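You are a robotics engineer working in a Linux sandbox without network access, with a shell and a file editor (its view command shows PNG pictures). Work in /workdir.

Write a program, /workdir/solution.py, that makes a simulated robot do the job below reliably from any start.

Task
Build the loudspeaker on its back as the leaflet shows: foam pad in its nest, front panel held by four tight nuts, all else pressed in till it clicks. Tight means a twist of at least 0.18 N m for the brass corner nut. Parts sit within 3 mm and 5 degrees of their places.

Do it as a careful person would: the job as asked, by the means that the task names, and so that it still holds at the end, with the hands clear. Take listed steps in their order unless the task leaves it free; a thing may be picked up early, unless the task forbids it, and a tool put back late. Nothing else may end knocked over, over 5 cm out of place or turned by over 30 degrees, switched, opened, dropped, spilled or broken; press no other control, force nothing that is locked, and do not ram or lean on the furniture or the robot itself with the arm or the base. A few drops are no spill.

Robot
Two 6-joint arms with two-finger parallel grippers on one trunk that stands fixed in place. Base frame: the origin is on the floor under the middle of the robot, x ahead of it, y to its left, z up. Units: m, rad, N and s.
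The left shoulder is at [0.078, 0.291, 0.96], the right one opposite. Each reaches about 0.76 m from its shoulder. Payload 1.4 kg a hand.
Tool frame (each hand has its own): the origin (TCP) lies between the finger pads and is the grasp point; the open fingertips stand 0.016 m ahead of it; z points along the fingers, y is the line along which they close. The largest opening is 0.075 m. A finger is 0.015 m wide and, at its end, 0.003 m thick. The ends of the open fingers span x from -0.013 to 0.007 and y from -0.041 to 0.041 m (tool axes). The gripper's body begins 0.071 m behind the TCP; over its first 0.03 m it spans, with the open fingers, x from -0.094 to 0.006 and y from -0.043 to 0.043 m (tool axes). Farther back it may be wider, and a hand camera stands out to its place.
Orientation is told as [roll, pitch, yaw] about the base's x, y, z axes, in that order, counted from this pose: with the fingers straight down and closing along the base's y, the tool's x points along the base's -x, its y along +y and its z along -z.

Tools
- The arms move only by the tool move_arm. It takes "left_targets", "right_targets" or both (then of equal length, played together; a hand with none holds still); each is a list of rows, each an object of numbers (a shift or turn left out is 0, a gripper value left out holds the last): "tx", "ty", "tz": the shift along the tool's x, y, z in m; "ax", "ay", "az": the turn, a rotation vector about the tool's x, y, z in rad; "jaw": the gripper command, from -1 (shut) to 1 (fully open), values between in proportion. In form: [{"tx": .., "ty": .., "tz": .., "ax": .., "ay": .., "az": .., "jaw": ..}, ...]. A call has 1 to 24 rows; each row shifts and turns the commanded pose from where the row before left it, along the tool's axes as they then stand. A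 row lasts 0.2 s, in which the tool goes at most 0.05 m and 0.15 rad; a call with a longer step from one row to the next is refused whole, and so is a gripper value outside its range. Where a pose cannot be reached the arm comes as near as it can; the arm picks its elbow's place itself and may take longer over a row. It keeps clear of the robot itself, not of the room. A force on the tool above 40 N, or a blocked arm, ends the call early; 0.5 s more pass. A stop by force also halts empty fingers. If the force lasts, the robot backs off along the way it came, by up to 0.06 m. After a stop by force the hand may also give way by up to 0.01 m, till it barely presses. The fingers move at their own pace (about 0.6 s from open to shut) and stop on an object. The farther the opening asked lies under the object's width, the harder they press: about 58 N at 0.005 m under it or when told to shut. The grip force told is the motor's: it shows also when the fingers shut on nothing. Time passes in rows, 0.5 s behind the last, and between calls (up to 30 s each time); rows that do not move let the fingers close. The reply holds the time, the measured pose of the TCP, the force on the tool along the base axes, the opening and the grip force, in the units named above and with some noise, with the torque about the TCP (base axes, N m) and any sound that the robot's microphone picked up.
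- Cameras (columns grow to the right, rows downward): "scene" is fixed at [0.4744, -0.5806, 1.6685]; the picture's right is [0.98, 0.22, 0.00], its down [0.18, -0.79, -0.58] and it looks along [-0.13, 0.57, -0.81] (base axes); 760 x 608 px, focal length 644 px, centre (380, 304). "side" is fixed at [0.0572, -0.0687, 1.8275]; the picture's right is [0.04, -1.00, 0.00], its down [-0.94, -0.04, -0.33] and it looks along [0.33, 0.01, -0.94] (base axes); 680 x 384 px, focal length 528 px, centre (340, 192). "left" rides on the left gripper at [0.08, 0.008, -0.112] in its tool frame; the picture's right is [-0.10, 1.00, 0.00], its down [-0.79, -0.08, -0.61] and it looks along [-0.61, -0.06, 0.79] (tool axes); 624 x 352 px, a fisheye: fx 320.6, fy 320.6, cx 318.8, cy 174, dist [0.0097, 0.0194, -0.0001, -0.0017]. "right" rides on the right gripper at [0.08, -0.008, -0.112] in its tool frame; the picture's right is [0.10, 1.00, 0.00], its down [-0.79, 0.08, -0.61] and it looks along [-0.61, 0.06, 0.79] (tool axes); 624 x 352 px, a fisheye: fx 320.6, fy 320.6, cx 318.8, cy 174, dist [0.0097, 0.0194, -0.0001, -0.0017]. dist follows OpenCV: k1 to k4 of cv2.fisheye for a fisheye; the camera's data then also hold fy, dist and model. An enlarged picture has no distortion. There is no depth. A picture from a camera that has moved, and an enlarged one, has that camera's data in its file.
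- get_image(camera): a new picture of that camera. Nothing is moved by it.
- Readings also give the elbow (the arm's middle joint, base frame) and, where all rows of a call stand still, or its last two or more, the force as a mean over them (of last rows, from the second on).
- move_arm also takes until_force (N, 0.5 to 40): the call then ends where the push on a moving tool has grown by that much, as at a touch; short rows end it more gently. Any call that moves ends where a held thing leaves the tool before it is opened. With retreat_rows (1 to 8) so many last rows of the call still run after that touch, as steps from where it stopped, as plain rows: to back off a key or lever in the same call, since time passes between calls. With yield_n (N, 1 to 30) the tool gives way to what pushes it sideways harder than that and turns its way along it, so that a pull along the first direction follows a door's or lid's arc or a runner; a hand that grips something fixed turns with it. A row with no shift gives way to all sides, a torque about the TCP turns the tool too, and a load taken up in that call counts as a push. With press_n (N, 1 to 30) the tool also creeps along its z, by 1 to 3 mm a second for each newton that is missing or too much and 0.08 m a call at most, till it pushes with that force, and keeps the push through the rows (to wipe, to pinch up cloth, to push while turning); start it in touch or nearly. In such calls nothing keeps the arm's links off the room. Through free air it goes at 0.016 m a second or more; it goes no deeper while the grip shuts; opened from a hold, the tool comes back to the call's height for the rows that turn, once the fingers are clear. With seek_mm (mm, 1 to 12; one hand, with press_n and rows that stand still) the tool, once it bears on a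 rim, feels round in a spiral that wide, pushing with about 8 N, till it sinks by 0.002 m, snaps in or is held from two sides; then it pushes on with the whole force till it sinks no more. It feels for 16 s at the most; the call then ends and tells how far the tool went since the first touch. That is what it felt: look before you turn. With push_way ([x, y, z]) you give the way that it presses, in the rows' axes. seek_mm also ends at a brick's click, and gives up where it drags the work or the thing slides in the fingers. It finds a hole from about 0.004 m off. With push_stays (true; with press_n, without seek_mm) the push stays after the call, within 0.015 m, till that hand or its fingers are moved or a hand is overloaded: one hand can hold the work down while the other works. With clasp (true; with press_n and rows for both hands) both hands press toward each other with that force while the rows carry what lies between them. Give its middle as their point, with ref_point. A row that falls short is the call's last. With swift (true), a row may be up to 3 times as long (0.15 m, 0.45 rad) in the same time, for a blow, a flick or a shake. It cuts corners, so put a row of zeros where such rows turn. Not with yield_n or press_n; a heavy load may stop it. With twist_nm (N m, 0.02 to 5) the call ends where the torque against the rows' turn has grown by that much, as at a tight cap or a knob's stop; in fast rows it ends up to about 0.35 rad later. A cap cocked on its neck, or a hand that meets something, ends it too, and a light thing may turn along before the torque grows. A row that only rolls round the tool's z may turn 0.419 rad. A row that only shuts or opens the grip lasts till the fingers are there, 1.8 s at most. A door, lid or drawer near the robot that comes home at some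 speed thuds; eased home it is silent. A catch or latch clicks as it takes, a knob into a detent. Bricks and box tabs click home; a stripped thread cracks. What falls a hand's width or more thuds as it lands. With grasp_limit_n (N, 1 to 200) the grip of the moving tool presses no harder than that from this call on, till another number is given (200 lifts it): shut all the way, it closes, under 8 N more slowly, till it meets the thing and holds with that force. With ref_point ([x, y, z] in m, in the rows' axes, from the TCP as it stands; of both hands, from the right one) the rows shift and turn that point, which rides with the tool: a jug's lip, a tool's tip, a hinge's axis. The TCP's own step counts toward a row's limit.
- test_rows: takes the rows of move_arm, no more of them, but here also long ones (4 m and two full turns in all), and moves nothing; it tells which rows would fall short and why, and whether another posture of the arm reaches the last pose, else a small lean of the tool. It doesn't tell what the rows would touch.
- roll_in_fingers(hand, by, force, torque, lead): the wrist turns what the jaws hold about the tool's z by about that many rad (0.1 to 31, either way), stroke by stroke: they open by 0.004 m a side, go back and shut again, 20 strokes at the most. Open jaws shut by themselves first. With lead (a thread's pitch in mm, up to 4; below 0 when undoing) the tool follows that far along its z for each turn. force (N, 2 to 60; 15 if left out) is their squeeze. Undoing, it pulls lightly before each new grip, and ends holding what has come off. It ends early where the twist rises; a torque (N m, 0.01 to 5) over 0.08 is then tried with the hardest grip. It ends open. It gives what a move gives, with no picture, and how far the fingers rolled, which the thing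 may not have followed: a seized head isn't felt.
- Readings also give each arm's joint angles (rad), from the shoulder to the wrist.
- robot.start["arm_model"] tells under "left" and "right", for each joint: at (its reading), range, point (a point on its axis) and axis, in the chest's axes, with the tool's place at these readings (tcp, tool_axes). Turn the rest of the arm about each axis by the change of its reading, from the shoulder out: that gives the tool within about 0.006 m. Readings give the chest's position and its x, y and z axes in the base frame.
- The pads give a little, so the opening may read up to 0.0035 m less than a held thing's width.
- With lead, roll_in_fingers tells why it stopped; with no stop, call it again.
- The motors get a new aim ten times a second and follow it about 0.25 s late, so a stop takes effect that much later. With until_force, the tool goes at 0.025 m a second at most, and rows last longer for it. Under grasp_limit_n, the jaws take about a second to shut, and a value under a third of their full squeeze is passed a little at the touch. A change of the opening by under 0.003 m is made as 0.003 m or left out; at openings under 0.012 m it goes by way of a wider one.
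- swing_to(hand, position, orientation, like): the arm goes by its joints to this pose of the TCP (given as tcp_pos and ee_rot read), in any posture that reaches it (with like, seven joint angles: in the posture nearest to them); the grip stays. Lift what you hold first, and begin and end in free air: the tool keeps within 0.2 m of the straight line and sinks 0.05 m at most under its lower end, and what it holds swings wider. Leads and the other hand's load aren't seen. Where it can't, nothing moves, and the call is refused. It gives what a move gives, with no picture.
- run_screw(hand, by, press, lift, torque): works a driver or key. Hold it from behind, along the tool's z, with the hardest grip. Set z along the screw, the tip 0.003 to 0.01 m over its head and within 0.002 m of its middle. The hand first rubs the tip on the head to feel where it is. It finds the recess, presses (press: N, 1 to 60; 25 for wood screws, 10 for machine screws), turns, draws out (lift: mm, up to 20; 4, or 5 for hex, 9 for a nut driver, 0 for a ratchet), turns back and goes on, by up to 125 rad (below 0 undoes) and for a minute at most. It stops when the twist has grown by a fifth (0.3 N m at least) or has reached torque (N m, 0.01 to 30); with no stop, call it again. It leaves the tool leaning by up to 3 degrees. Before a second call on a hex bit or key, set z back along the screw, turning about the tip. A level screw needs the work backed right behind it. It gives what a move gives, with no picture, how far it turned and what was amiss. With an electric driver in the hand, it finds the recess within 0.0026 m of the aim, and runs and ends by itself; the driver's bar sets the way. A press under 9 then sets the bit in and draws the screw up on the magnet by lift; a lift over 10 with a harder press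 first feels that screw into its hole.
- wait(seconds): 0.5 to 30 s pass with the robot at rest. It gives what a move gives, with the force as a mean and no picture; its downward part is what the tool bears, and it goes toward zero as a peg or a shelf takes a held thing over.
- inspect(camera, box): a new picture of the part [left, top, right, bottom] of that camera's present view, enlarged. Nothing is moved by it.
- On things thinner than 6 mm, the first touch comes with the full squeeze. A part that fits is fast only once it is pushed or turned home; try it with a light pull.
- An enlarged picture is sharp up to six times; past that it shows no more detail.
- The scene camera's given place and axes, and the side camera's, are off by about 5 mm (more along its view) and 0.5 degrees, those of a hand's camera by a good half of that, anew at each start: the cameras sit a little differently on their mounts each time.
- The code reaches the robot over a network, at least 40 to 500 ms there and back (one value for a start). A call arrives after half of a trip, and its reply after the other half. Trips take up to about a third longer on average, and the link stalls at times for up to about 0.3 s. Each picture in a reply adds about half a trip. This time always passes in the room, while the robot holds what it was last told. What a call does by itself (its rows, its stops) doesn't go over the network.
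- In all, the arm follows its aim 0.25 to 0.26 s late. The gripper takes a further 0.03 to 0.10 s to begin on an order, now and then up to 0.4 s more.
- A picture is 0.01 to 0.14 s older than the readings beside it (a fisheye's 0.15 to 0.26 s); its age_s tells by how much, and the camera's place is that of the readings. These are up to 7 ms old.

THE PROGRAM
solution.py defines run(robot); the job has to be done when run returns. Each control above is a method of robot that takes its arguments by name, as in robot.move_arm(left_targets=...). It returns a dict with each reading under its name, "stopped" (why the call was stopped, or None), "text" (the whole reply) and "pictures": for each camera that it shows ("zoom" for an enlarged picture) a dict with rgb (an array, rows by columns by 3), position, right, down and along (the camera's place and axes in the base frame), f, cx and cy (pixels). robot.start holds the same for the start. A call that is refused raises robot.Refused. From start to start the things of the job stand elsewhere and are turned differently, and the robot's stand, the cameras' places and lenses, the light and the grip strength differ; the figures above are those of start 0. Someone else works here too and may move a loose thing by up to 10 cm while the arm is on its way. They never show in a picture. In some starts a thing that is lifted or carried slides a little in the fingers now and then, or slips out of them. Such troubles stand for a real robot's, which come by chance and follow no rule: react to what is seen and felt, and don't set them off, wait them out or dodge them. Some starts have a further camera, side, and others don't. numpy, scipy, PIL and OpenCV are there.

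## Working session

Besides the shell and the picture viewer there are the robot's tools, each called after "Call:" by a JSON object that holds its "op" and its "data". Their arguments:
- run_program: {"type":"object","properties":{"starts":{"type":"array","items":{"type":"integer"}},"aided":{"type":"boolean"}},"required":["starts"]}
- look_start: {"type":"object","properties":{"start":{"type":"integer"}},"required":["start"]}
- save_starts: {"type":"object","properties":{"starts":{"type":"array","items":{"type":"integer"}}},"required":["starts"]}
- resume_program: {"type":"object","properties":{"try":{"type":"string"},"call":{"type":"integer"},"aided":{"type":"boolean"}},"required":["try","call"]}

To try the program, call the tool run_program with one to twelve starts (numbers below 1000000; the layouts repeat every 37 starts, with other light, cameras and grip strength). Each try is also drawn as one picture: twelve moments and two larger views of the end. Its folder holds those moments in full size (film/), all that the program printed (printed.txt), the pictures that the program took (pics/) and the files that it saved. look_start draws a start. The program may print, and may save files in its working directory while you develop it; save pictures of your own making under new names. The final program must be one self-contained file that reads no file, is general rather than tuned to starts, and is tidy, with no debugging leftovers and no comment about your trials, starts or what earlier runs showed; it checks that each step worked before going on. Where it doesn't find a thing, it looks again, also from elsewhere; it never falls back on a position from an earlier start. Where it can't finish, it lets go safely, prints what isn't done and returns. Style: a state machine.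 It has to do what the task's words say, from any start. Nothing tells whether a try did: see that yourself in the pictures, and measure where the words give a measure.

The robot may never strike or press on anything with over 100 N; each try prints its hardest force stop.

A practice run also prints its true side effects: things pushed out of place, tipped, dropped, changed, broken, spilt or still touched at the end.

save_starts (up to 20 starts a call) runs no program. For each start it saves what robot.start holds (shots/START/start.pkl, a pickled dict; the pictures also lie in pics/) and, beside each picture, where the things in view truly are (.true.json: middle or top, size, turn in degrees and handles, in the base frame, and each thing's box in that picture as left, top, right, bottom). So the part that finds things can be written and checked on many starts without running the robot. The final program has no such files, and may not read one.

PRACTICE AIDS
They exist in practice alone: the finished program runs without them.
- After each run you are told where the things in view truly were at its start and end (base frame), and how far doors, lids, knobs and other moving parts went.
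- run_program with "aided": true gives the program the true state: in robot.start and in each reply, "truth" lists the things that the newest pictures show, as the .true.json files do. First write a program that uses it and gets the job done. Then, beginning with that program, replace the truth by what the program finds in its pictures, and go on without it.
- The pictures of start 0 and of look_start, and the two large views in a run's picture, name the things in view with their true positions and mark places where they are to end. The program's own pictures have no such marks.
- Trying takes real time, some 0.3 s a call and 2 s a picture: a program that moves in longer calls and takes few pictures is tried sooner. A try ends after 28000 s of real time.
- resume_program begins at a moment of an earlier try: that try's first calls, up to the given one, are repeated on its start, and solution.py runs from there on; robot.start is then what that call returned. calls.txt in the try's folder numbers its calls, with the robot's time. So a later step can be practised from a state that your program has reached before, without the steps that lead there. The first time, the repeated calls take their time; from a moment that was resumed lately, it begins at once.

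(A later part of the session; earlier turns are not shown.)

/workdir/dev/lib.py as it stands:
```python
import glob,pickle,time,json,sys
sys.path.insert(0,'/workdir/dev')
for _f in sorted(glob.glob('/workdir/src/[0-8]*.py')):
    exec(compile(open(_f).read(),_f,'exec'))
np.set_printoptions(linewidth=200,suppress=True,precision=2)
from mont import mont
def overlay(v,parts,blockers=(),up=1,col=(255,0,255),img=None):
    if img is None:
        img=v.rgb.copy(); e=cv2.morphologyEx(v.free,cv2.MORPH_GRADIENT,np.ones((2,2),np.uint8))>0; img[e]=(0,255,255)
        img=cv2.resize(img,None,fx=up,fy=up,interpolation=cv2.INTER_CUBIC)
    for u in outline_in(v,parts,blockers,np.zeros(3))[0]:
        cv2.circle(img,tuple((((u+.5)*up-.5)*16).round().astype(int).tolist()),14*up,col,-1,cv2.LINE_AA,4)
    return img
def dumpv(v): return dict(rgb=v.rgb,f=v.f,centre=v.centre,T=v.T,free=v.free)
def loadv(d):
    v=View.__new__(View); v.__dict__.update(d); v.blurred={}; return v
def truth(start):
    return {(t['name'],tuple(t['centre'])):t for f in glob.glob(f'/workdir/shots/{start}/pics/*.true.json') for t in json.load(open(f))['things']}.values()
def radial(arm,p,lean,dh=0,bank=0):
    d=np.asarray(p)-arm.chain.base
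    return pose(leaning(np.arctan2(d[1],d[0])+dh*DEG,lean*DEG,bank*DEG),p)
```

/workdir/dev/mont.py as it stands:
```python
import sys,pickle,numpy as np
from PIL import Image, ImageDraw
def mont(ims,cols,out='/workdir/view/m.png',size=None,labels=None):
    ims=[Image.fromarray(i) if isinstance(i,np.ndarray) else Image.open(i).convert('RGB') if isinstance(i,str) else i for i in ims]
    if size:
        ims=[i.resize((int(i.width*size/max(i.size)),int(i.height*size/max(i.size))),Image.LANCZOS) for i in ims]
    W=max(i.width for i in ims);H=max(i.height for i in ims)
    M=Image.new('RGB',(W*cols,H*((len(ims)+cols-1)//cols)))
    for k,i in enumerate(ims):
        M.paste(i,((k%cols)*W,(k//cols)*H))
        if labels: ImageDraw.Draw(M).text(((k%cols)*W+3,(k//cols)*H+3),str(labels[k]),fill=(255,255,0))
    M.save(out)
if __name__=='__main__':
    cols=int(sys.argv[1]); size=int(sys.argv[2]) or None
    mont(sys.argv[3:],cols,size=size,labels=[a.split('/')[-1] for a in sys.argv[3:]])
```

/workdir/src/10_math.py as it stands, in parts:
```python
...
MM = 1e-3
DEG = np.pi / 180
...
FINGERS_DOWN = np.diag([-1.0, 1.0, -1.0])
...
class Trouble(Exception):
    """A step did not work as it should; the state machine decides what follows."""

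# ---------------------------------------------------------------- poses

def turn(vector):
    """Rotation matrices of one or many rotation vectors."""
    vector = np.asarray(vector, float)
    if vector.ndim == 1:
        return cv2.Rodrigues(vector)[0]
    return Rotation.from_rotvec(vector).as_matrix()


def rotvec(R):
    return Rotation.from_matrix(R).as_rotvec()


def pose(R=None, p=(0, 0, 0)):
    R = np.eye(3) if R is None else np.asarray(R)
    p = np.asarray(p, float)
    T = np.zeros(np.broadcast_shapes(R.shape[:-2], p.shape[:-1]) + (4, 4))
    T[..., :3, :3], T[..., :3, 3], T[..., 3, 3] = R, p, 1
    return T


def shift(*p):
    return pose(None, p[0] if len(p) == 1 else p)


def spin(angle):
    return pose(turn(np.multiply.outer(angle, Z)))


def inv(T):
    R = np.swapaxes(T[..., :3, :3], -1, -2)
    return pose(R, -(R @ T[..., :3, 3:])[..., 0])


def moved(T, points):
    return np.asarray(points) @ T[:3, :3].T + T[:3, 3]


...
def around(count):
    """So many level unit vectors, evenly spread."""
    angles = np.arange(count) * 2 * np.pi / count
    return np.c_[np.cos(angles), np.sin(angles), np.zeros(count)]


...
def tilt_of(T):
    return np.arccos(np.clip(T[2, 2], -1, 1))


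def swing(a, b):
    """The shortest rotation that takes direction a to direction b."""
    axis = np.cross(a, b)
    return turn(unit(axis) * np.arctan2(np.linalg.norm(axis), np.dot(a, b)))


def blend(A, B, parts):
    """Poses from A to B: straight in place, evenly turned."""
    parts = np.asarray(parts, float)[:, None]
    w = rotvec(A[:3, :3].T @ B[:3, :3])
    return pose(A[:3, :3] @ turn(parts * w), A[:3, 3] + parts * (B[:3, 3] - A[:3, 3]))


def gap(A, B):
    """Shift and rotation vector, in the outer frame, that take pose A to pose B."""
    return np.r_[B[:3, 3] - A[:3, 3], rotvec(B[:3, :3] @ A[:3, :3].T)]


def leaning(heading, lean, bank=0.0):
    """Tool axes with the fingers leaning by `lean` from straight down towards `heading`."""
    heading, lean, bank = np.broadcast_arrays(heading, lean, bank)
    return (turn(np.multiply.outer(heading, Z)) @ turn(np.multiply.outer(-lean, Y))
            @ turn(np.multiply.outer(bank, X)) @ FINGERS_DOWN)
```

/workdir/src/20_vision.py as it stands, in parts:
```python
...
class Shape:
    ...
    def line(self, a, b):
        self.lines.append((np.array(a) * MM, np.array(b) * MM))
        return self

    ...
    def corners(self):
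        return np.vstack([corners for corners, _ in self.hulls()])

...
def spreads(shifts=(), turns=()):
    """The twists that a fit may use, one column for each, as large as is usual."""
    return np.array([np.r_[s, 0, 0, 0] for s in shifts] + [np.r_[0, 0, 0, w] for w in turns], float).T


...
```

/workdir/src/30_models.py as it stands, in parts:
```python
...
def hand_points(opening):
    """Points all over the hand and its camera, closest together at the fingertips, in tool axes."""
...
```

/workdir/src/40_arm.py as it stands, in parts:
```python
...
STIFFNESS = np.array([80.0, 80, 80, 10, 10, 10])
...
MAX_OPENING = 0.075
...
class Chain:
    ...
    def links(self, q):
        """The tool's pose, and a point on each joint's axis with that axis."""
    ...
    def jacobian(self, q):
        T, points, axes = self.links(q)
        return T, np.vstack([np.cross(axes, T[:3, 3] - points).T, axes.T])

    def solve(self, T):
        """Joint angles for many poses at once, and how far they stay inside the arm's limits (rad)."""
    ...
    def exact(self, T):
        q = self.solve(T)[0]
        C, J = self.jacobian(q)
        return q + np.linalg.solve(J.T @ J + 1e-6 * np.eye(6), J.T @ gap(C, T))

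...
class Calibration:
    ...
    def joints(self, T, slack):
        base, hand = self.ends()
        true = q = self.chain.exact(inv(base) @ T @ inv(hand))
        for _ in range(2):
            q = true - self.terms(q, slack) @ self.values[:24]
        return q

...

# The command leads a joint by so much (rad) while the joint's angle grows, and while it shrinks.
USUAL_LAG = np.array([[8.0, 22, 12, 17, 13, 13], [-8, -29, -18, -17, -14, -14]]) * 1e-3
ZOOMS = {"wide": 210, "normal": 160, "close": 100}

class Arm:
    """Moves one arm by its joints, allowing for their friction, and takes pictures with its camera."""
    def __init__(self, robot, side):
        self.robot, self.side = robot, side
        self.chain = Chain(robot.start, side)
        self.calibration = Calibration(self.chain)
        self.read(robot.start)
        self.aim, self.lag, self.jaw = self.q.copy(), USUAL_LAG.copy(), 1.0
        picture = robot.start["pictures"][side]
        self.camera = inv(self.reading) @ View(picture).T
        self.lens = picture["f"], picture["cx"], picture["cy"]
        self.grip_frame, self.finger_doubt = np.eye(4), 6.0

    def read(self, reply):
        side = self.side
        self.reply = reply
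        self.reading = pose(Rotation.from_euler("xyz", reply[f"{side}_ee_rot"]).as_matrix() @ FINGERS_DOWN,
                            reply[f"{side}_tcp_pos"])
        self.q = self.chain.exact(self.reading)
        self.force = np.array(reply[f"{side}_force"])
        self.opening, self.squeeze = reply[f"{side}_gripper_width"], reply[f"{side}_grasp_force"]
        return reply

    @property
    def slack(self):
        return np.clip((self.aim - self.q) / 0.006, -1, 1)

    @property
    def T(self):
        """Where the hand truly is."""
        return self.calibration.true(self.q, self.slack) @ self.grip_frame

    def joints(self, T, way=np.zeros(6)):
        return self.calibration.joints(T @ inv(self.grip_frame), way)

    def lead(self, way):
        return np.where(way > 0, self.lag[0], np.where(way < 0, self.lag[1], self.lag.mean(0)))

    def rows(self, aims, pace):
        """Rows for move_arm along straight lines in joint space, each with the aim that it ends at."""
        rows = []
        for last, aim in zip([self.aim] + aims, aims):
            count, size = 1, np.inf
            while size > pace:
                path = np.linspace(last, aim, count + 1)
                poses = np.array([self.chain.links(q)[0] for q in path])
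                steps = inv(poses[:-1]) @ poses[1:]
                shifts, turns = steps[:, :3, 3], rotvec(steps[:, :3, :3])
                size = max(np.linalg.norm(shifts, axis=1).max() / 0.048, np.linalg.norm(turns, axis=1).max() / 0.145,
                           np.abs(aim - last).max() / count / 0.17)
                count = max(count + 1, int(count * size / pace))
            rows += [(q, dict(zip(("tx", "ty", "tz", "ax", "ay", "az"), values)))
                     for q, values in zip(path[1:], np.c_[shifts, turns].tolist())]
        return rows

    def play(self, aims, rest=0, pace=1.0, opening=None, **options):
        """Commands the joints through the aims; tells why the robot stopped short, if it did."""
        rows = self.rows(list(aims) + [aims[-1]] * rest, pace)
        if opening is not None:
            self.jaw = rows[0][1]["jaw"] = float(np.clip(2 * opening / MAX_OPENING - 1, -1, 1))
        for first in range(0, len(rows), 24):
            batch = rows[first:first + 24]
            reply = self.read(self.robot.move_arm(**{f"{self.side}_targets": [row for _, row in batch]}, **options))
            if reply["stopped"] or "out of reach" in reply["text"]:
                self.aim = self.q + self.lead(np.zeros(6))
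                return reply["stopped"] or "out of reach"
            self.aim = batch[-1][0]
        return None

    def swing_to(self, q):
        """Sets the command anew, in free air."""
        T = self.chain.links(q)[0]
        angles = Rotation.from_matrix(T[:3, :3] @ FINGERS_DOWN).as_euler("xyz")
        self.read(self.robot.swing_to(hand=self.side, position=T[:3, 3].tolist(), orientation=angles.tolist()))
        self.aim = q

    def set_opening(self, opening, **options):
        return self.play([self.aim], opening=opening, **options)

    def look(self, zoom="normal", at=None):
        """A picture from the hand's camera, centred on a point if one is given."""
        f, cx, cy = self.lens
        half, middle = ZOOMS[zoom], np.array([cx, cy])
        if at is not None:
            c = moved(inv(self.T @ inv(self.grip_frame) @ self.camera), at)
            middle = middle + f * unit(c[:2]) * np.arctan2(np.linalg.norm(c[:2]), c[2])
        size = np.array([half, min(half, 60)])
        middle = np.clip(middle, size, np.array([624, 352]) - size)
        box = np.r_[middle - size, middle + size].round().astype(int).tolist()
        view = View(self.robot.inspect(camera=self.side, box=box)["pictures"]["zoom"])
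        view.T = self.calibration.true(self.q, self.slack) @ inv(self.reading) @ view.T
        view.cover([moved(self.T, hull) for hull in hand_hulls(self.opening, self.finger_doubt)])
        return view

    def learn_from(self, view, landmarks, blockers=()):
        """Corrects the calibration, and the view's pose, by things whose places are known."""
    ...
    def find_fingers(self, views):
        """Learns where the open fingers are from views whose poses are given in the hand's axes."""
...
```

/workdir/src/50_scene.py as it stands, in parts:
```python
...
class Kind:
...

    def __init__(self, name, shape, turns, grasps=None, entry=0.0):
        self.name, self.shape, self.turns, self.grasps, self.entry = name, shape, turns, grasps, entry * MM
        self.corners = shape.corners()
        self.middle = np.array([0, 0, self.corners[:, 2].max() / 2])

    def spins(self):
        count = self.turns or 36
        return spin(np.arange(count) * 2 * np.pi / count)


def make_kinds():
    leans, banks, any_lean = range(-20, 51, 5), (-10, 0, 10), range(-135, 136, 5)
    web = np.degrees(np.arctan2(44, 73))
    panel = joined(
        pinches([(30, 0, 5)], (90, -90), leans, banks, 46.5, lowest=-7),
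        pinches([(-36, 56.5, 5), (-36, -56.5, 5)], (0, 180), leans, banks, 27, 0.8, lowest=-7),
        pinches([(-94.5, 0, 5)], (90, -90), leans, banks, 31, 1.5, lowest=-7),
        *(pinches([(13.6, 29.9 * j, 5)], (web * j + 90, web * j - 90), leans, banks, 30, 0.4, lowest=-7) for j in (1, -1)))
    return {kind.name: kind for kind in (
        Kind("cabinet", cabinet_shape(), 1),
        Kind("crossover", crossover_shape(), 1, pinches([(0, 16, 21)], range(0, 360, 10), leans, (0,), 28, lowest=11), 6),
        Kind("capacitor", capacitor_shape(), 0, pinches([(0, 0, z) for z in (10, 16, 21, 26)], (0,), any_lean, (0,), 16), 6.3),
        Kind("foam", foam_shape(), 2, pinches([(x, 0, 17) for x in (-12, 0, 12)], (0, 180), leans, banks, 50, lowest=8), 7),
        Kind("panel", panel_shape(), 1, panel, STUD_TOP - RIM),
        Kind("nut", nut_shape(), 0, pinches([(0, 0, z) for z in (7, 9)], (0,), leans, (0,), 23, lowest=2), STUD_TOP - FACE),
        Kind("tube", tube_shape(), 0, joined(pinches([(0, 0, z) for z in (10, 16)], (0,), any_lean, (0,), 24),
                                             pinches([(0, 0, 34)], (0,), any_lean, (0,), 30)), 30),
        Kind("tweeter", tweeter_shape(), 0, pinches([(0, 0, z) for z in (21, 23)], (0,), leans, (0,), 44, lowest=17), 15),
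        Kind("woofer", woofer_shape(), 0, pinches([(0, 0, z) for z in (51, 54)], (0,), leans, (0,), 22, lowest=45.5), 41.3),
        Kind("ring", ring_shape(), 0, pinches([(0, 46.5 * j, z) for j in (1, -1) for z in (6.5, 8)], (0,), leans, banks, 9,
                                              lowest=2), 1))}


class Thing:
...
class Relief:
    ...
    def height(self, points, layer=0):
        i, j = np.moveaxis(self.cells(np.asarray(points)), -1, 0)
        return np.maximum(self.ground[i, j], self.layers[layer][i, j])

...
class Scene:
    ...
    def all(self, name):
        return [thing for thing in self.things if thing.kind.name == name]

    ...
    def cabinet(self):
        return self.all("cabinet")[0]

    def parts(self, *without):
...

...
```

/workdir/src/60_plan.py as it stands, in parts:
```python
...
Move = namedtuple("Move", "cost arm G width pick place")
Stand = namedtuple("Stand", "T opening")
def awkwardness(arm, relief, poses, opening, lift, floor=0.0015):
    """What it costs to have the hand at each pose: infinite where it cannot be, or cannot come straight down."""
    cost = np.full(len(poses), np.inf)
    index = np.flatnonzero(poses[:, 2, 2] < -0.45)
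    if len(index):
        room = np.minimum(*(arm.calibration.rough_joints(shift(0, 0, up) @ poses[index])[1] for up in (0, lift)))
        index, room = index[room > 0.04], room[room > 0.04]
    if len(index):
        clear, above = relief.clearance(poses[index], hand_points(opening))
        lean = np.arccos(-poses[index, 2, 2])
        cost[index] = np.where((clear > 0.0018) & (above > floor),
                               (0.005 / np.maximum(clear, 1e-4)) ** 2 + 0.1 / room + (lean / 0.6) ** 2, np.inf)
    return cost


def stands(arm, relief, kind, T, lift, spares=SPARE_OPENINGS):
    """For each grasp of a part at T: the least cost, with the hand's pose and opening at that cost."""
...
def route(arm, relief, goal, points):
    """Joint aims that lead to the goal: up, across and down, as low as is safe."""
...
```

```bash
cd /workdir && python3 - <<'E'
p='src/40_arm.py'; s=open(p).read()
s=s.replace('''# The command leads a joint by so much (rad) while the joint's angle grows, and while it shrinks.
USUAL_LAG = np.array([[8.0, 22, 12, 17, 13, 13], [-8, -29, -18, -17, -14, -14]]) * 1e-3
''','''# A moving joint trails its command by its sag plus or minus its play (rad); both are learnt on the way.
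USUAL_SAG = np.array([0, -3.5, -3, 0, 0, 0]) * 1e-3
USUAL_PLAY = np.array([7.5, 25, 14, 16, 12.5, 13]) * 1e-3
''')
s=s.replace("self.aim, self.lag, self.jaw = self.q.copy(), USUAL_LAG.copy(), 1.0","self.aim, self.way, self.lost = self.q.copy(), np.zeros(6), True\n        self.sag, self.play_width, self.load = USUAL_SAG.copy(), USUAL_PLAY.copy(), 0.0")
s=s.replace('''        self.read(robot.start)
''','''        self.q = None
        self.read(robot.start)
''')
s=s.replace('''        self.q = self.chain.exact(self.reading)
''','''        before, self.q = self.q, self.chain.exact(self.reading)
        if before is not None:
            pulled = self.aim - self.q - self.lead(np.zeros(6))
            self.way = np.where((np.abs(self.q - before) > 0.002) | (np.abs(pulled) > 0.7 * self.play_width),
                                np.sign(pulled), self.way)
''')
s=s.replace('''    @property
    def slack(self):
        return np.clip((self.aim - self.q) / 0.006, -1, 1)

''','')
s=s.replace("self.q, self.slack","self.q, self.way")
a=s.index("    def lead(self"); b=s.index("    def rows(self")
s=s[:a]+'''    def bearing(self, q, force, point=None, torque=np.zeros(3)):
        """How far the commands must lead the joints for the hand to push with this force at this point."""
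        T, J = self.chain.jacobian(q)
        lever = np.zeros(3) if point is None else T[:3, :3] @ point
        return J.T @ np.r_[force, np.cross(lever, force) + torque] / STIFFNESS

    def lead(self, way):
        return self.sag + way * self.play_width + self.bearing(self.q, self.load * Z)

'''+s[b:]
a=s.index("    def play(self"); b=s.index("    def set_opening")
s=s[:a]+'''    def play(self, aims, rest=0, pace=1.0, opening=None, **options):
        """Commands the joints through the aims, then rests for some rows."""
        rows = self.rows(list(aims) + [aims[-1]] * rest, pace)
        if opening is not None:
            rows[0][1]["jaw"] = float(np.clip(2 * opening / MAX_OPENING - 1, -1, 1))
        for first in range(0, len(rows), 24):
            batch = rows[first:first + 24]
            reply = self.robot.move_arm(**{f"{self.side}_targets": [row for _, row in batch]}, **options)
            self.aim = batch[-1][0]
            self.read(reply)
            if reply["stopped"] or "out of reach" in reply["text"]:
                self.aim, self.lost = self.q + self.lead(np.zeros(6)), True
                raise Stopped(reply["stopped"] or "the arm cannot get there")

    def swing_to(self, q):
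        """Sets the command anew, in free air."""
        T = self.chain.links(q)[0]
        angles = Rotation.from_matrix(T[:3, :3] @ FINGERS_DOWN).as_euler("xyz")
        self.aim, self.lost = q, False
        self.read(self.robot.swing_to(hand=self.side, position=T[:3, 3].tolist(), orientation=angles.tolist()))

    def follow(self, path, rest=2, pace=1.0, extra=0.0, free=True, **options):
        """Takes the joints along a path, each command leading its joint by what friction holds back."""
        aims, way, run = [], np.zeros(6), np.zeros(6)
        for last, q in zip([self.q] + list(path), path):
            step = q - last
            now = np.where(np.abs(step) > 0.0008, np.sign(step), way)
            run, way = np.abs(step) + run * (now == way), now
            if not aims:
                aims.append(last + self.lead(0.8 * way) + extra)
            aims.append(q + self.lead(way) + extra)
        self.play(aims, rest, pace, **options)
        if free and rest >= 2:
            miss = np.where(run > 0.012, np.clip(path[-1] - self.q, -0.03, 0.03), 0)
            self.sag += 0.3 * miss
            self.play_width = np.clip(self.play_width + 0.12 * way * miss, 0.5 * USUAL_PLAY, 2 * USUAL_PLAY)

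    def glide(self, T, **options):
        """Takes the hand to T on a straight line."""
        far = gap(self.T, T)
        count = int(max(np.linalg.norm(far[:3]) / 0.016, np.linalg.norm(far[3:]) / 0.08)) + 1
        way = np.sign(self.joints(T) - self.q)
        self.follow([self.joints(P, way) for P in blend(self.T, T, np.arange(1, count + 1) / count)], **options)

    def trim(self, point, goal, within, tries=7):
        """Brings a point of the hand (tool axes) to the goal, moving only the shoulder's lift and the wrist."""
        used, extra, last = [1, 3, 4], np.zeros(6), np.zeros(6)
        for _ in range(tries):
            miss = goal - moved(self.T, point)
            if np.linalg.norm(miss[:2]) < within and abs(miss[2]) < 2 * within:
                return True
            J = self.chain.jacobian(self.q)[1]
            J = (J[:3] + np.cross(J[3:].T, self.T[:3, :3] @ point).T)[:, used]
            step = np.zeros(6)
            step[used] = np.linalg.solve(J, miss)
            step[used] *= np.abs(step[used]) * np.linalg.norm(J, axis=0) > np.array([1.5, 0.5, 0.5]) * within
            extra = np.where(step * last > 0, extra + 0.7 * step, 0)
            aim = self.q + step + extra + self.lead(np.sign(step))
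            self.play([(aim + self.q + self.lead(np.sign(step) * 0.5)) / 2, aim], rest=2)
            last = step
        return False

'''+s[b:]
open(p,'w').write(s)
p='src/10_math.py'; s=open(p).read()
s=s.replace('''

# ---------------------------------------------------------------- poses''','''

class Stopped(Trouble):
    """The robot ended a move early."""


# ---------------------------------------------------------------- poses''')
open(p,'w').write(s)
p='src/60_plan.py'; s=open(p).read()
s=s.replace("lean = np.arccos(-poses[index, 2, 2])","lean = np.arccos(np.minimum(-poses[index, 2, 2], 1))")
s+='''

def resting(kind, spot, heading=None):
    """The pose of a part that stands on the spot, or lies there with its top end towards the heading."""
    if heading is None:
        return shift(spot)
    T = spin(heading) @ pose(turn(Y * kind.lying)) @ shift(-kind.middle)
    return shift(spot - Z * moved(T, kind.corners)[:, 2].min()) @ T


def free_spots(scene, relief, arms, room):
    """Level places with room to set a part down, a few handy ones for each arm and for both."""
    grid = [(x, y, 0) for x in range(-120, 121, 20) for y in range(-350, 351, 20)]
    spots = moved(scene.board, np.array(grid) * MM)
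    rings = np.vstack([r * around(12) for r in np.arange(0, 0.075, 0.012)])
    level = np.abs(relief.height(spots[:, None] + rings, 3) - spots[:, 2:]) < 0.002
    free = np.where(level, 0.08, np.linalg.norm(rings, axis=1)).min(1)
    spots, free = spots[free > room], free[free > room]
    reach = np.array([np.linalg.norm((spots - arm.chain.base)[:, :2], axis=1) for arm in arms])
    chosen = []
    for worth in [free - 0.4 * np.abs(r - 0.33) for r in reach for _ in range(2)] + [0.3 * free - reach.max(0)]:
        for other in chosen:
            worth = np.where(np.linalg.norm(spots - other, axis=1) < 0.05, -np.inf, worth)
        if len(worth) and np.isfinite(worth.max()):
            chosen.append(spots[worth.argmax()])
    return chosen


REGRASP_COST, PICK_LIFT = 4.0, 0.035


def plan_move(scene, arms, thing, seat, lift):
    """The first move of the cheapest way to bring a part to its seat, setting it down in between if need be."""
    kind, relief = thing.kind, scene.relief(thing)

    def table(T, up=PICK_LIFT):
        return [stands(arm, relief, kind, T, up) for arm in arms]

    def best(a, b):
        options = []
        for arm, here, there in zip(arms, a, b):
            cost = here[0] + there[0] + kind.grasps.cost
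            g = cost.argmin()
            options.append(Move(cost[g], arm, kind.grasps.G[g], kind.grasps.width[g],
                                Stand(here[1][g], here[2][g]), Stand(there[1][g], there[2][g])))
        return min(options, key=lambda move: move.cost)

    start, goal = table(thing.T), table(seat, lift)
    first = best(start, goal)
    total, final = first.cost, True
    if total > 3 * REGRASP_COST:
        spots = free_spots(scene, relief, arms, kind.reach + 0.012)
        stops = [table(resting(kind, spot)) for spot in spots]
        onward = [best(stop, goal).cost + REGRASP_COST for stop in stops]
        for attempt in range(2):
            for stop, rest in zip(stops, onward):
                move = best(start, stop)
                if move.cost + rest < total:
                    total, first, final = move.cost + rest, move, False
            if attempt or total < 5 * REGRASP_COST or not kind.lying:
                break
            lying = [table(resting(kind, spot, heading)) for spot in spots for heading in np.arange(12) * 30 * DEG]
            onward = [min(best(stop, later).cost + rest + REGRASP_COST for later, rest in zip(stops, onward))
                      for stop in lying]
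            stops = lying
    if not np.isfinite(total):
        raise Trouble(f"no way to take the {kind.name} to its place")
    return first, final
'''
open(p,'w').write(s)
p='src/50_scene.py'; s=open(p).read()
s=s.replace("turns, grasps=None, entry=0.0):","turns, grasps=None, entry=0.0, lying=0.0):")
s=s.replace("        self.middle = np.array","        self.lying, self.reach = lying * DEG, np.linalg.norm(self.corners[:, :2], axis=1).max()\n        self.middle = np.array")
s=s.replace("(0,), 16), 6.3),","(0,), 16), 6.3, 90),").replace("(0,), 30)), 30),","(0,), 30)), 30, 84.3),")
s=s.replace("count = self.turns or 36","count = self.turns or 24")
open(p,'w').write(s)
E
cat > dev/exp.py <<'E'
from lib import *
SEAT=dict(crossover=[(52,0,10)],capacitor=[(52,-19,13.7)],foam=[(-45,0,10)],panel=[(0,0,84)],nut=[(x,y,93) for x,y in STUDS],tube=[(37,44,63),(37,-44,63)],tweeter=[(70,0,78)],woofer=[(-36,0,51.7)],ring=[(-36,0,96)])
NAMES={'pad':'foam','board':'crossover'}
def hl(T):
    h=np.degrees(np.arctan2(-T[0,1],T[1,1])); f=spin(-h*DEG)[:3,:3]@T[:3,2]; return '%.0f/%.0f/%.0f'%(h,np.degrees(np.arctan2(f[0],-f[2])),np.degrees(np.arcsin(T[2,1])))
def said(r): return [l for l in r['text'].split('\n') if not l.startswith(('left','right','chest','time'))]
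class Exp:
    def __init__(s,robot,state=None):
        s.r=robot; s.K=make_kinds(); s.arms=[Arm(robot,x) for x in ('left','right')] if state is None else None; s.n=0; s.views=[]
        if state: return s.restore(state)
        s.L,s.R=s.arms; tr=robot.start['truth']
        c=[t for t in tr if 'cabinet' in t['name']][0]['centre']; s.W=W=shift(c[0],c[1],0.7705); s.S=Scene(s.K,W)
        for t in tr:
            n=t['name'].split()[-1]; n=NAMES.get(n,n)
            if n in s.K and 'work' not in t['name']:
                k=s.K[n]; T=shift(t['centre'])@spin((t['yaw']+90)*DEG)@pose(turn(Y*t['tilt']*DEG))@shift(-k.middle)
                if n=='cabinet': T=W
                if n=='panel': T=W@shift(0,.178,.014)
                s.S.things.append(Thing(k,T))
        for a in s.arms: a.swing_to(a.joints(s.parked(a)))
    def save(s,name='state.pkl'):
        pickle.dump(dict(W=s.W,things=[(t.kind.name,t.T,t.fitted) for t in s.S.things],arms=[{k:v for k,v in a.__dict__.items() if k not in('robot',)} for a in s.arms]),open(name,'wb'))
        print('SAVED',name,s.r.wait(seconds=.5)['time'])
    def restore(s,name):
        import lib; sys.modules.setdefault('lib',lib)
        d=pickle.load(open(name,'rb')); s.W=d['W']; s.S=Scene(s.K,s.W); s.arms=[]
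        for n,T,f in d['things']: t=Thing(s.K[n],T); t.fitted=f; s.S.things.append(t)
        for x in d['arms']: a=Arm.__new__(Arm); a.__dict__.update(x); a.robot=s.r; s.arms.append(a)
        s.L,s.R=s.arms
    def parked(s,a): return radial(a,(0.22,0.52*np.sign(a.chain.base[1]),1.03),5)
    def travel(s,a,T,held=None,H=None,opening=None):
        for o in s.arms:
            if o is not a and np.linalg.norm(o.T[:3,3]-s.parked(o)[:3,3])>.03: s.travel2(o,s.parked(o))
        s.travel2(a,T,held,H,opening)
    def travel2(s,a,T,held=None,H=None,opening=None):
        pts=hand_points(max(a.opening,opening or 0))
        if held: pts=np.vstack([pts,moved(H,held.kind.corners)])
        a.follow(route(a,s.S.relief(held),a.joints(T),pts),opening=opening)
        if a.lost: a.swing_to(a.aim)
    def calibrate(s,a):
        sg=np.sign(a.chain.base[1]); marks=[s.S.cabinet.part,(s.S.board_shape,s.W),s.S.all('panel')[0].part]; V=[]
        for p,h,l,b in (((-60,60,200),-20,5,0),((0,20,150),0,25,0),((-70,170,170),-60,0,0),((-20,-40,160),10,20,10),((-20,270,150),-75,15,-15),((-130,90,140),0,10,0),((10,120,150),-50,30,10),((-70,200,160),-120,-12,0)):
            T=pose(leaning(sg*h*DEG,l*DEG,sg*b*DEG),moved(s.W,np.array(p)*[1,sg,1]*MM))
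            if a.chain.solve(T)[1]<.05: continue
            s.travel(a,T); v=a.look('wide'); u=loadv(dumpv(v)); u.T=inv(a.T)@v.T; u.free=np.ones_like(u.free); V.append(u); a.learn_from(v,marks)
        print('fingers',a.find_fingers(V[:4]),a.grip_frame[:3,3]*1000)
    def keep(s,v,parts,tag):
        s.n+=1; cv2.imwrite(f'my{s.n:03d}_{tag}.jpg',overlay(v,parts)[...,::-1])
    def locate(s,a,t,v,size=.004,brute=False,z=.001):
        bl=s.S.parts(t); c=t.middle; best=None
        for ang in (np.arange(0,360,20) if brute else [0]):
            T=shift(c)@spin(ang*DEG)@shift(-c)@t.T
            f=fit([v],[(t.kind.shape,T)],c,spreads(np.diag([size,size,z]),np.diag([.01,.01,.15 if brute else max(size*15,.01)])),bl)
            if best is None or f.score>best[0].score: best=(f,f.move@T)
        print('  locate',t.kind.name,'%.2f'%best[0].score,best[0].count,gap(t.T@shift(t.kind.middle),best[1]@shift(t.kind.middle))*1000)
        t.T=best[1]; s.keep(v,[t.part],t.kind.name); return best[0].score
    def inhand(s,a,t,H,v,size=.002,B=None):
        T=a.T@H; R=a.T[:3,:3]
        f=fit([v],[(t.kind.shape,T)],a.T[:3,3],spreads((R*[size,size/2,size]).T,(R*[.01,.04,.01]).T) if B is None else B,s.S.parts(t))
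        H2=inv(a.T)@f.move@T; print('  in hand %.2f'%f.score,f.count,gap(H,H2)*1000); s.keep(v,[(t.kind.shape,a.T@H2)],'held'); return H2
    def inspect(s,t,brute=False):
        rel=s.S.relief(); best=None
        for a in s.arms:
            P=np.array([pose(leaning(h*DEG,l*DEG),t.middle+[0,0,up]) for h in range(0,360,15) for l in (0,10,20,30) for up in (.05,.08)])
            c=awkwardness(a,rel,P,.075,0)+np.linalg.norm(a.chain.base-t.middle)+P[:,2,3]*10
            if best is None or c.min()<best[0]: best=(c.min(),a,P[c.argmin()])
        _,a,P=best; s.travel(a,P,opening=.075); return s.locate(a,t,a.look('close',at=t.middle),.008,brute)
    def pick(s,t,m,limit=None):
        a=m.arm; rel=inv(t.T)@m.pick.T; T0=t.T
        s.travel(a,shift(0,0,PICK_LIFT)@m.pick.T,opening=m.pick.opening)
        s.locate(a,t,a.look('close',at=t.middle),.003)
        T=shift(t.middle-moved(T0,t.kind.middle))@m.pick.T if not t.kind.turns else t.T@rel
        a.glide(shift(0,0,.012)@T); a.glide(T,pace=.3); e=gap(a.T,T)*1000
        a.trim(np.zeros(3),T[:3,3],.0012,3); print('  pick',hl(T),e,gap(a.T,T)[:3]*1000)
        a.set_opening(0,**({'grasp_limit_n':limit} if limit else {})); print('  width',a.opening,a.squeeze,said(a.reply))
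        a.play([a.aim],rest=1)
        R=a.T[:3,:3]; H=s.inhand(a,t,inv(a.T)@t.T,a.look('close',at=t.middle),B=spreads(np.diag([.002,.002,.0007]),np.diag([.02,.02,.06])))
        a.glide(shift(0,0,PICK_LIFT)@T); print('  lifted',gap(a.T,shift(0,0,PICK_LIFT)@T)*1000,a.force,a.opening)
        return H
    def push(s,a,T,F,point,steps,tag='',ref=None):
        """hand target T, force ramp"""
        for f in steps:
            q=a.q.copy(); d=a.bearing(q,-Z*f,point); way=np.sign(d)*(np.abs(d)>.004)
            a.play([(a.aim+q+d+a.lead(way))/2,q+d+a.lead(way)],rest=1)
            print('  push',tag,f,(moved(a.T,point)-ref)*1000,a.force,said(a.reply))
            if 'click' in a.reply['text']: break
    def relax(s,a): a.play([a.q+a.lead(np.zeros(6))],rest=1,pace=.3)
    def put(s,t,m,H,seat=None,off=(0,0),presses=(3,6,10,15,20,26,31),short=0):
        a=m.arm; k=t.kind; plan=m.place.T@inv(m.G)
        def hand(P):
            G=inv(H)
            if k.turns: return P@G
            R=swing((m.place.T@H)[:3,2],P[:3,2])@m.place.T[:3,:3]; return pose(R,moved(P,k.middle)-R@moved(H,k.middle))
        if seat is None:
            s.travel(a,shift(0,0,.02)@hand(plan),t,H); H=s.inhand(a,t,H,a.look('close',at=a.T[:3,3]))
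            a.glide(shift(0,0,.006)@hand(plan)); a.glide(shift(0,0,-.001)@hand(plan),pace=.2,free=False)
        else:
            rel=inv(s.S.cabinet.T)@plan; rel[2,3]-=short; up=k.entry+.012
            s.travel(a,shift(0,0,up)@hand(s.S.cabinet.T@rel),t,H)
            for it in range(2):
                H=s.inhand(a,t,H,a.look('close',at=a.T[:3,3]),.001)
                v=a.look('normal',at=moved(s.S.cabinet.T,rel[:3,3])); s.assembly(a,v,(k.shape,a.T@H),t)
                P=shift(off[0],off[1],0)@s.S.cabinet.T@rel
                if it==0: a.glide(shift(0,0,k.entry+.004)@hand(P),pace=.3)
            tip=H[:3,3]; ok=a.trim(tip,P[:3,3]+[0,0,k.entry+.003],.0005); print('  hover',hl(a.T),ok,(moved(a.T,tip)-P[:3,3])*1000,rotvec((a.T@H)[:3,:3]@P[:3,:3].T)*1000)
            P=s.S.cabinet.T@rel; ref=P[:3,3]
            q=a.q.copy(); q[1]+=-.006/a.chain.jacobian(q)[1][2,1]; a.follow([q],free=False); print('  entered',(moved(a.T,tip)-ref)*1000,a.force,said(a.reply))
            a.glide(shift(off[0],off[1],short)@hand(P),pace=.15,free=False); print('  down',(moved(a.T,tip)-ref)*1000,a.force,said(a.reply))
            s.push(a,None,None,tip,presses,k.name,ref); s.relax(a)
        t.T=a.T@H
        return H
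    def release(s,t,m):
        a=m.arm; a.set_opening(m.place.opening,grasp_limit_n=200); a.glide(shift(0,0,.03)@a.T,pace=.5); s.locate(a,t,a.look('close',at=t.middle),.002,z=.002)
    def assembly(s,a,v,held,t=None):
        group=[x for x in s.S.things if x.fitted or x is s.S.cabinet]; c=a.T[:3,3]
        f=fit([v],[x.part for x in group],c,spreads(np.diag([.002,.002,.001]),np.diag([.004,.004,.01])),s.S.parts(t,*group)+([held] if held else []))
        print('  cabinet %.2f'%f.score,f.count,(moved(f.move,c)-c)*1000,rotvec(f.move[:3,:3])*1000)
        for x in group: x.T=f.move@x.T
        s.keep(v,[x.part for x in group],'cab')
    def do(s,name,i=0,t=None,short=0,limit=None,release=True,**kw):
        t=t or [x for x in s.S.all(name) if not x.fitted][0]; k=t.kind; print('==',name,i)
        s.inspect(t,brute=name in('crossover','capacitor','tube','foam') and not hasattr(t,'seen')); t.seen=True
        for n in range(4):
            seat=s.S.cabinet.T@shift(np.array(SEAT[name][i])*MM); t0=time.time()
            m,final=plan_move(s.S,s.arms,t,shift(0,0,short)@seat,k.entry+.012); print(' plan',m.arm.side,'%.1f'%m.cost,final,hl(m.pick.T),hl(m.place.T),m.G[:3,3]*1000,'%.1fs'%(time.time()-t0))
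            H=s.pick(t,m,limit); H=s.put(t,m,H,seat if final else None,short=short,**kw)
            if final and not release: return t,m,H
            s.release(t,m)
            if final: t.fitted=True; print('  result',(inv(seat)@t.T)[:3,3]*1000,np.degrees(tilt_of(t.T))); return t,m,H
E
cat > solution.py <<'E'
import sys; sys.path.insert(0,'/workdir/dev')
from exp import *
def run(robot):
    e=Exp(robot)
    for a in e.arms[::-1]: e.calibrate(a)
    e.save('s0.pkl')
    e.do('crossover'); e.save('s1.pkl')
    e.do('capacitor'); e.save('s2.pkl')
    e.do('foam',limit=12); e.save('s3.pkl')
    e.do('panel',presses=(3,6,10)); e.save('s4.pkl')
E
```

```text
(no output)
```

Call:
{"op": "run_program", "data": {"starts": [2], "aided": true}}

```text
start 2: the program crashed; ended at 246 s after 136 calls; force stops 0; side effects: spk foam is still touched; picture: runs/014_start2/film.png
truly, at the start (base frame, m): yellow foam pad middle [0.533, 0.358, 0.784], turned 113.0 degrees; cream front panel middle [0.476, 0.222, 0.789], turned -90.0 degrees; green crossover board middle [0.328, 0.375, 0.785], turned 123.0 degrees; blue capacitor middle [0.45, 0.416, 0.779], turned -21.0 degrees; brass corner nut middle [0.371, -0.086, 0.776], turned -90.0 degrees; brass corner nut middle [0.371, -0.144, 0.776], turned -90.0 degrees; brass corner nut middle [0.371, -0.202, 0.776], turned -90.0 degrees; brass corner nut middle [0.371, -0.26, 0.776], turned -90.0 degrees; woofer middle [0.556, -0.116, 0.803], turned -90.0 degrees; silver trim ring middle [0.556, -0.256, 0.775], turned -90.0 degrees; tweeter middle [0.411, -0.111, 0.786], turned -163.0 degrees; grey port tube middle [0.398, -0.329, 0.783], turned -10.0 degrees; grey port tube middle [0.452, -0.324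, 0.785], turned -117.0 degrees; speaker cabinet middle [0.476, 0.044, 0.823], turned -90.0 degrees; speaker work board middle [0.476, 0.044, 0.773], turned -90.0 degrees
truly, at the end (base frame, m): yellow foam pad middle [0.483, 0.094, 0.909], turned -55.0 degrees; cream front panel middle [0.476, 0.222, 0.789], turned -90.0 degrees; green crossover board middle [0.528, 0.045, 0.795], turned -90.0 degrees; blue capacitor middle [0.528, 0.026, 0.801], turned -45.0 degrees; brass corner nut middle [0.371, -0.086, 0.776], turned -90.0 degrees; brass corner nut middle [0.371, -0.144, 0.776], turned -90.0 degrees; brass corner nut middle [0.371, -0.202, 0.776], turned -90.0 degrees; brass corner nut middle [0.371, -0.26, 0.776], turned -90.0 degrees; woofer middle [0.556, -0.116, 0.803], turned -90.0 degrees; silver trim ring middle [0.556, -0.256, 0.775], turned -90.0 degrees; tweeter middle [0.411, -0.111, 0.786], turned -163.0 degrees; grey port tube middle [0.399, -0.329, 0.783], turned -10.0 degrees; grey port tube middle [0.448, -0.321, 0.784], turned 167.0 degrees; speaker cabinet middle [0.476, 0.044, 0.823], turned -90.0 degrees; speaker work board middle [0.476, 0.044, 0.773], turned -90.0 degrees; loudspeaker leaflet middle [0.728, -0.05, 0.893], turned -90.0 degrees
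truly, parts that move: lighter trigger slides from 0 (shut) to 3 (open) mm: -0 at the start, -0 to -0 on the way, -0 at the end
74 -1.61]
  hover -75/25/-0 False [ 0.05 -0.43 10.71] [    8.58     6.32 -2357.23]
  entered [-0.71 -1.49  7.31] [-1.3 -0.3  0.5] []
  down [-0.12 -0.41  4.3 ] [ 3.6 -1.3  2.1] []
  push capacitor 3 [-0.5  -0.61  3.32] [ 0.5 -0.3  4.7] []
  push capacitor 6 [-1.11 -0.6   2.33] [ 1.6 -1.4 10.2] []
  push capacitor 10 [-1.62 -0.17  1.18] [ 1.1 -1.3 12.6] []
  push capacitor 15 [-3.58  0.24 -0.95] [ 2.  -1.9 19. ] []
  push capacitor 20 [-5.57  1.29 -3.76] [ 1.8 -2.3 23.8] []
  push capacitor 26 [ -7.5    2.22 -10.14] [ 2.1 -1.8 27.7] []
  push capacitor 31 [ -8.29   2.25 -12.49] [ 2.4 -2.6 33.6] []
  locate capacitor 0.81 62 [-0.26  1.29 -2.99  1.83  1.69 -0.03]
  result [0.06 1.25 0.59] 0.10891704767885407
SAVED s2.pkl 213.0
== foam 0
  locate foam 0.63 195 [  1.89   1.17  -2.48 -32.96  -6.37  -9.38]
 plan left 2.7 True 22/10/-2 -0/10/-0 [-14.72   0.    26.67] 0.1s
  locate foam 0.57 197 [ 0.35  1.99  1.34 11.11 17.22 -0.6 ]
  pick 22/9/-1 [-1.17  1.7  -1.17 -0.49  7.49  4.06] [-1.06 -0.74 -2.25]
  width 0.0381 8.4 []
  in hand 0.26 151 [ -1.28   0.53   0.03  -6.62 -13.26  15.23]
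  lifted [ 1.07  2.2   1.16  2.27 -3.7   2.  ] [ 0.2 -0.1 -1.4] 0.035
Traceback (most recent call last):
  File "solution.py", line 9, in run
    e.do('foam',limit=12); e.save('s3.pkl')
    ~~~~^^^^^^^^^^^^^^^^^
  File "/workdir/dev/exp.py", line 126, in do
    H=s.pick(t,m,limit); H=s.put(t,m,H,seat if final else None,short=short,**kw)
                           ~~~~~^^^^^^^^^^^^^^^^^^^^^^^^^^^^^^^^^^^^^^^^^^^^^^^^
  File "/workdir/dev/exp.py", line 99, in put
    s.travel(a,shift(0,0,up)@hand(s.S.cabinet.T@rel),t,H)
    ~~~~~~~~^^^^^^^^^^^^^^^^^^^^^^^^^^^^^^^^^^^^^^^^^^^^^
  File "/workdir/dev/exp.py", line 34, in travel
    s.travel2(a,T,held,H,opening)
    ~~~~~~~~~^^^^^^^^^^^^^^^^^^^^
  File "/workdir/dev/exp.py", line 38, in travel2
    a.follow(route(a,s.S.relief(held),a.joints(T),pts),opening=opening)
    ~~~~~~~~^^^^^^^^^^^^^^^^^^^^^^^^^^^^^^^^^^^^^^^^^^^^^^^^^^^^^^^^^^^
  File "/workdir/src/40_arm.py", line 244, in follow
    self.play(aims, rest, pace, **options)
    ~~~~~~~~~^^^^^^^^^^^^^^^^^^^^^^^^^^^^^
  File "/workdir/src/40_arm.py", line 225, in play
    raise Stopped(reply["stopped"] or "the arm cannot get there")
lib.Stopped: the arm cannot get there
```

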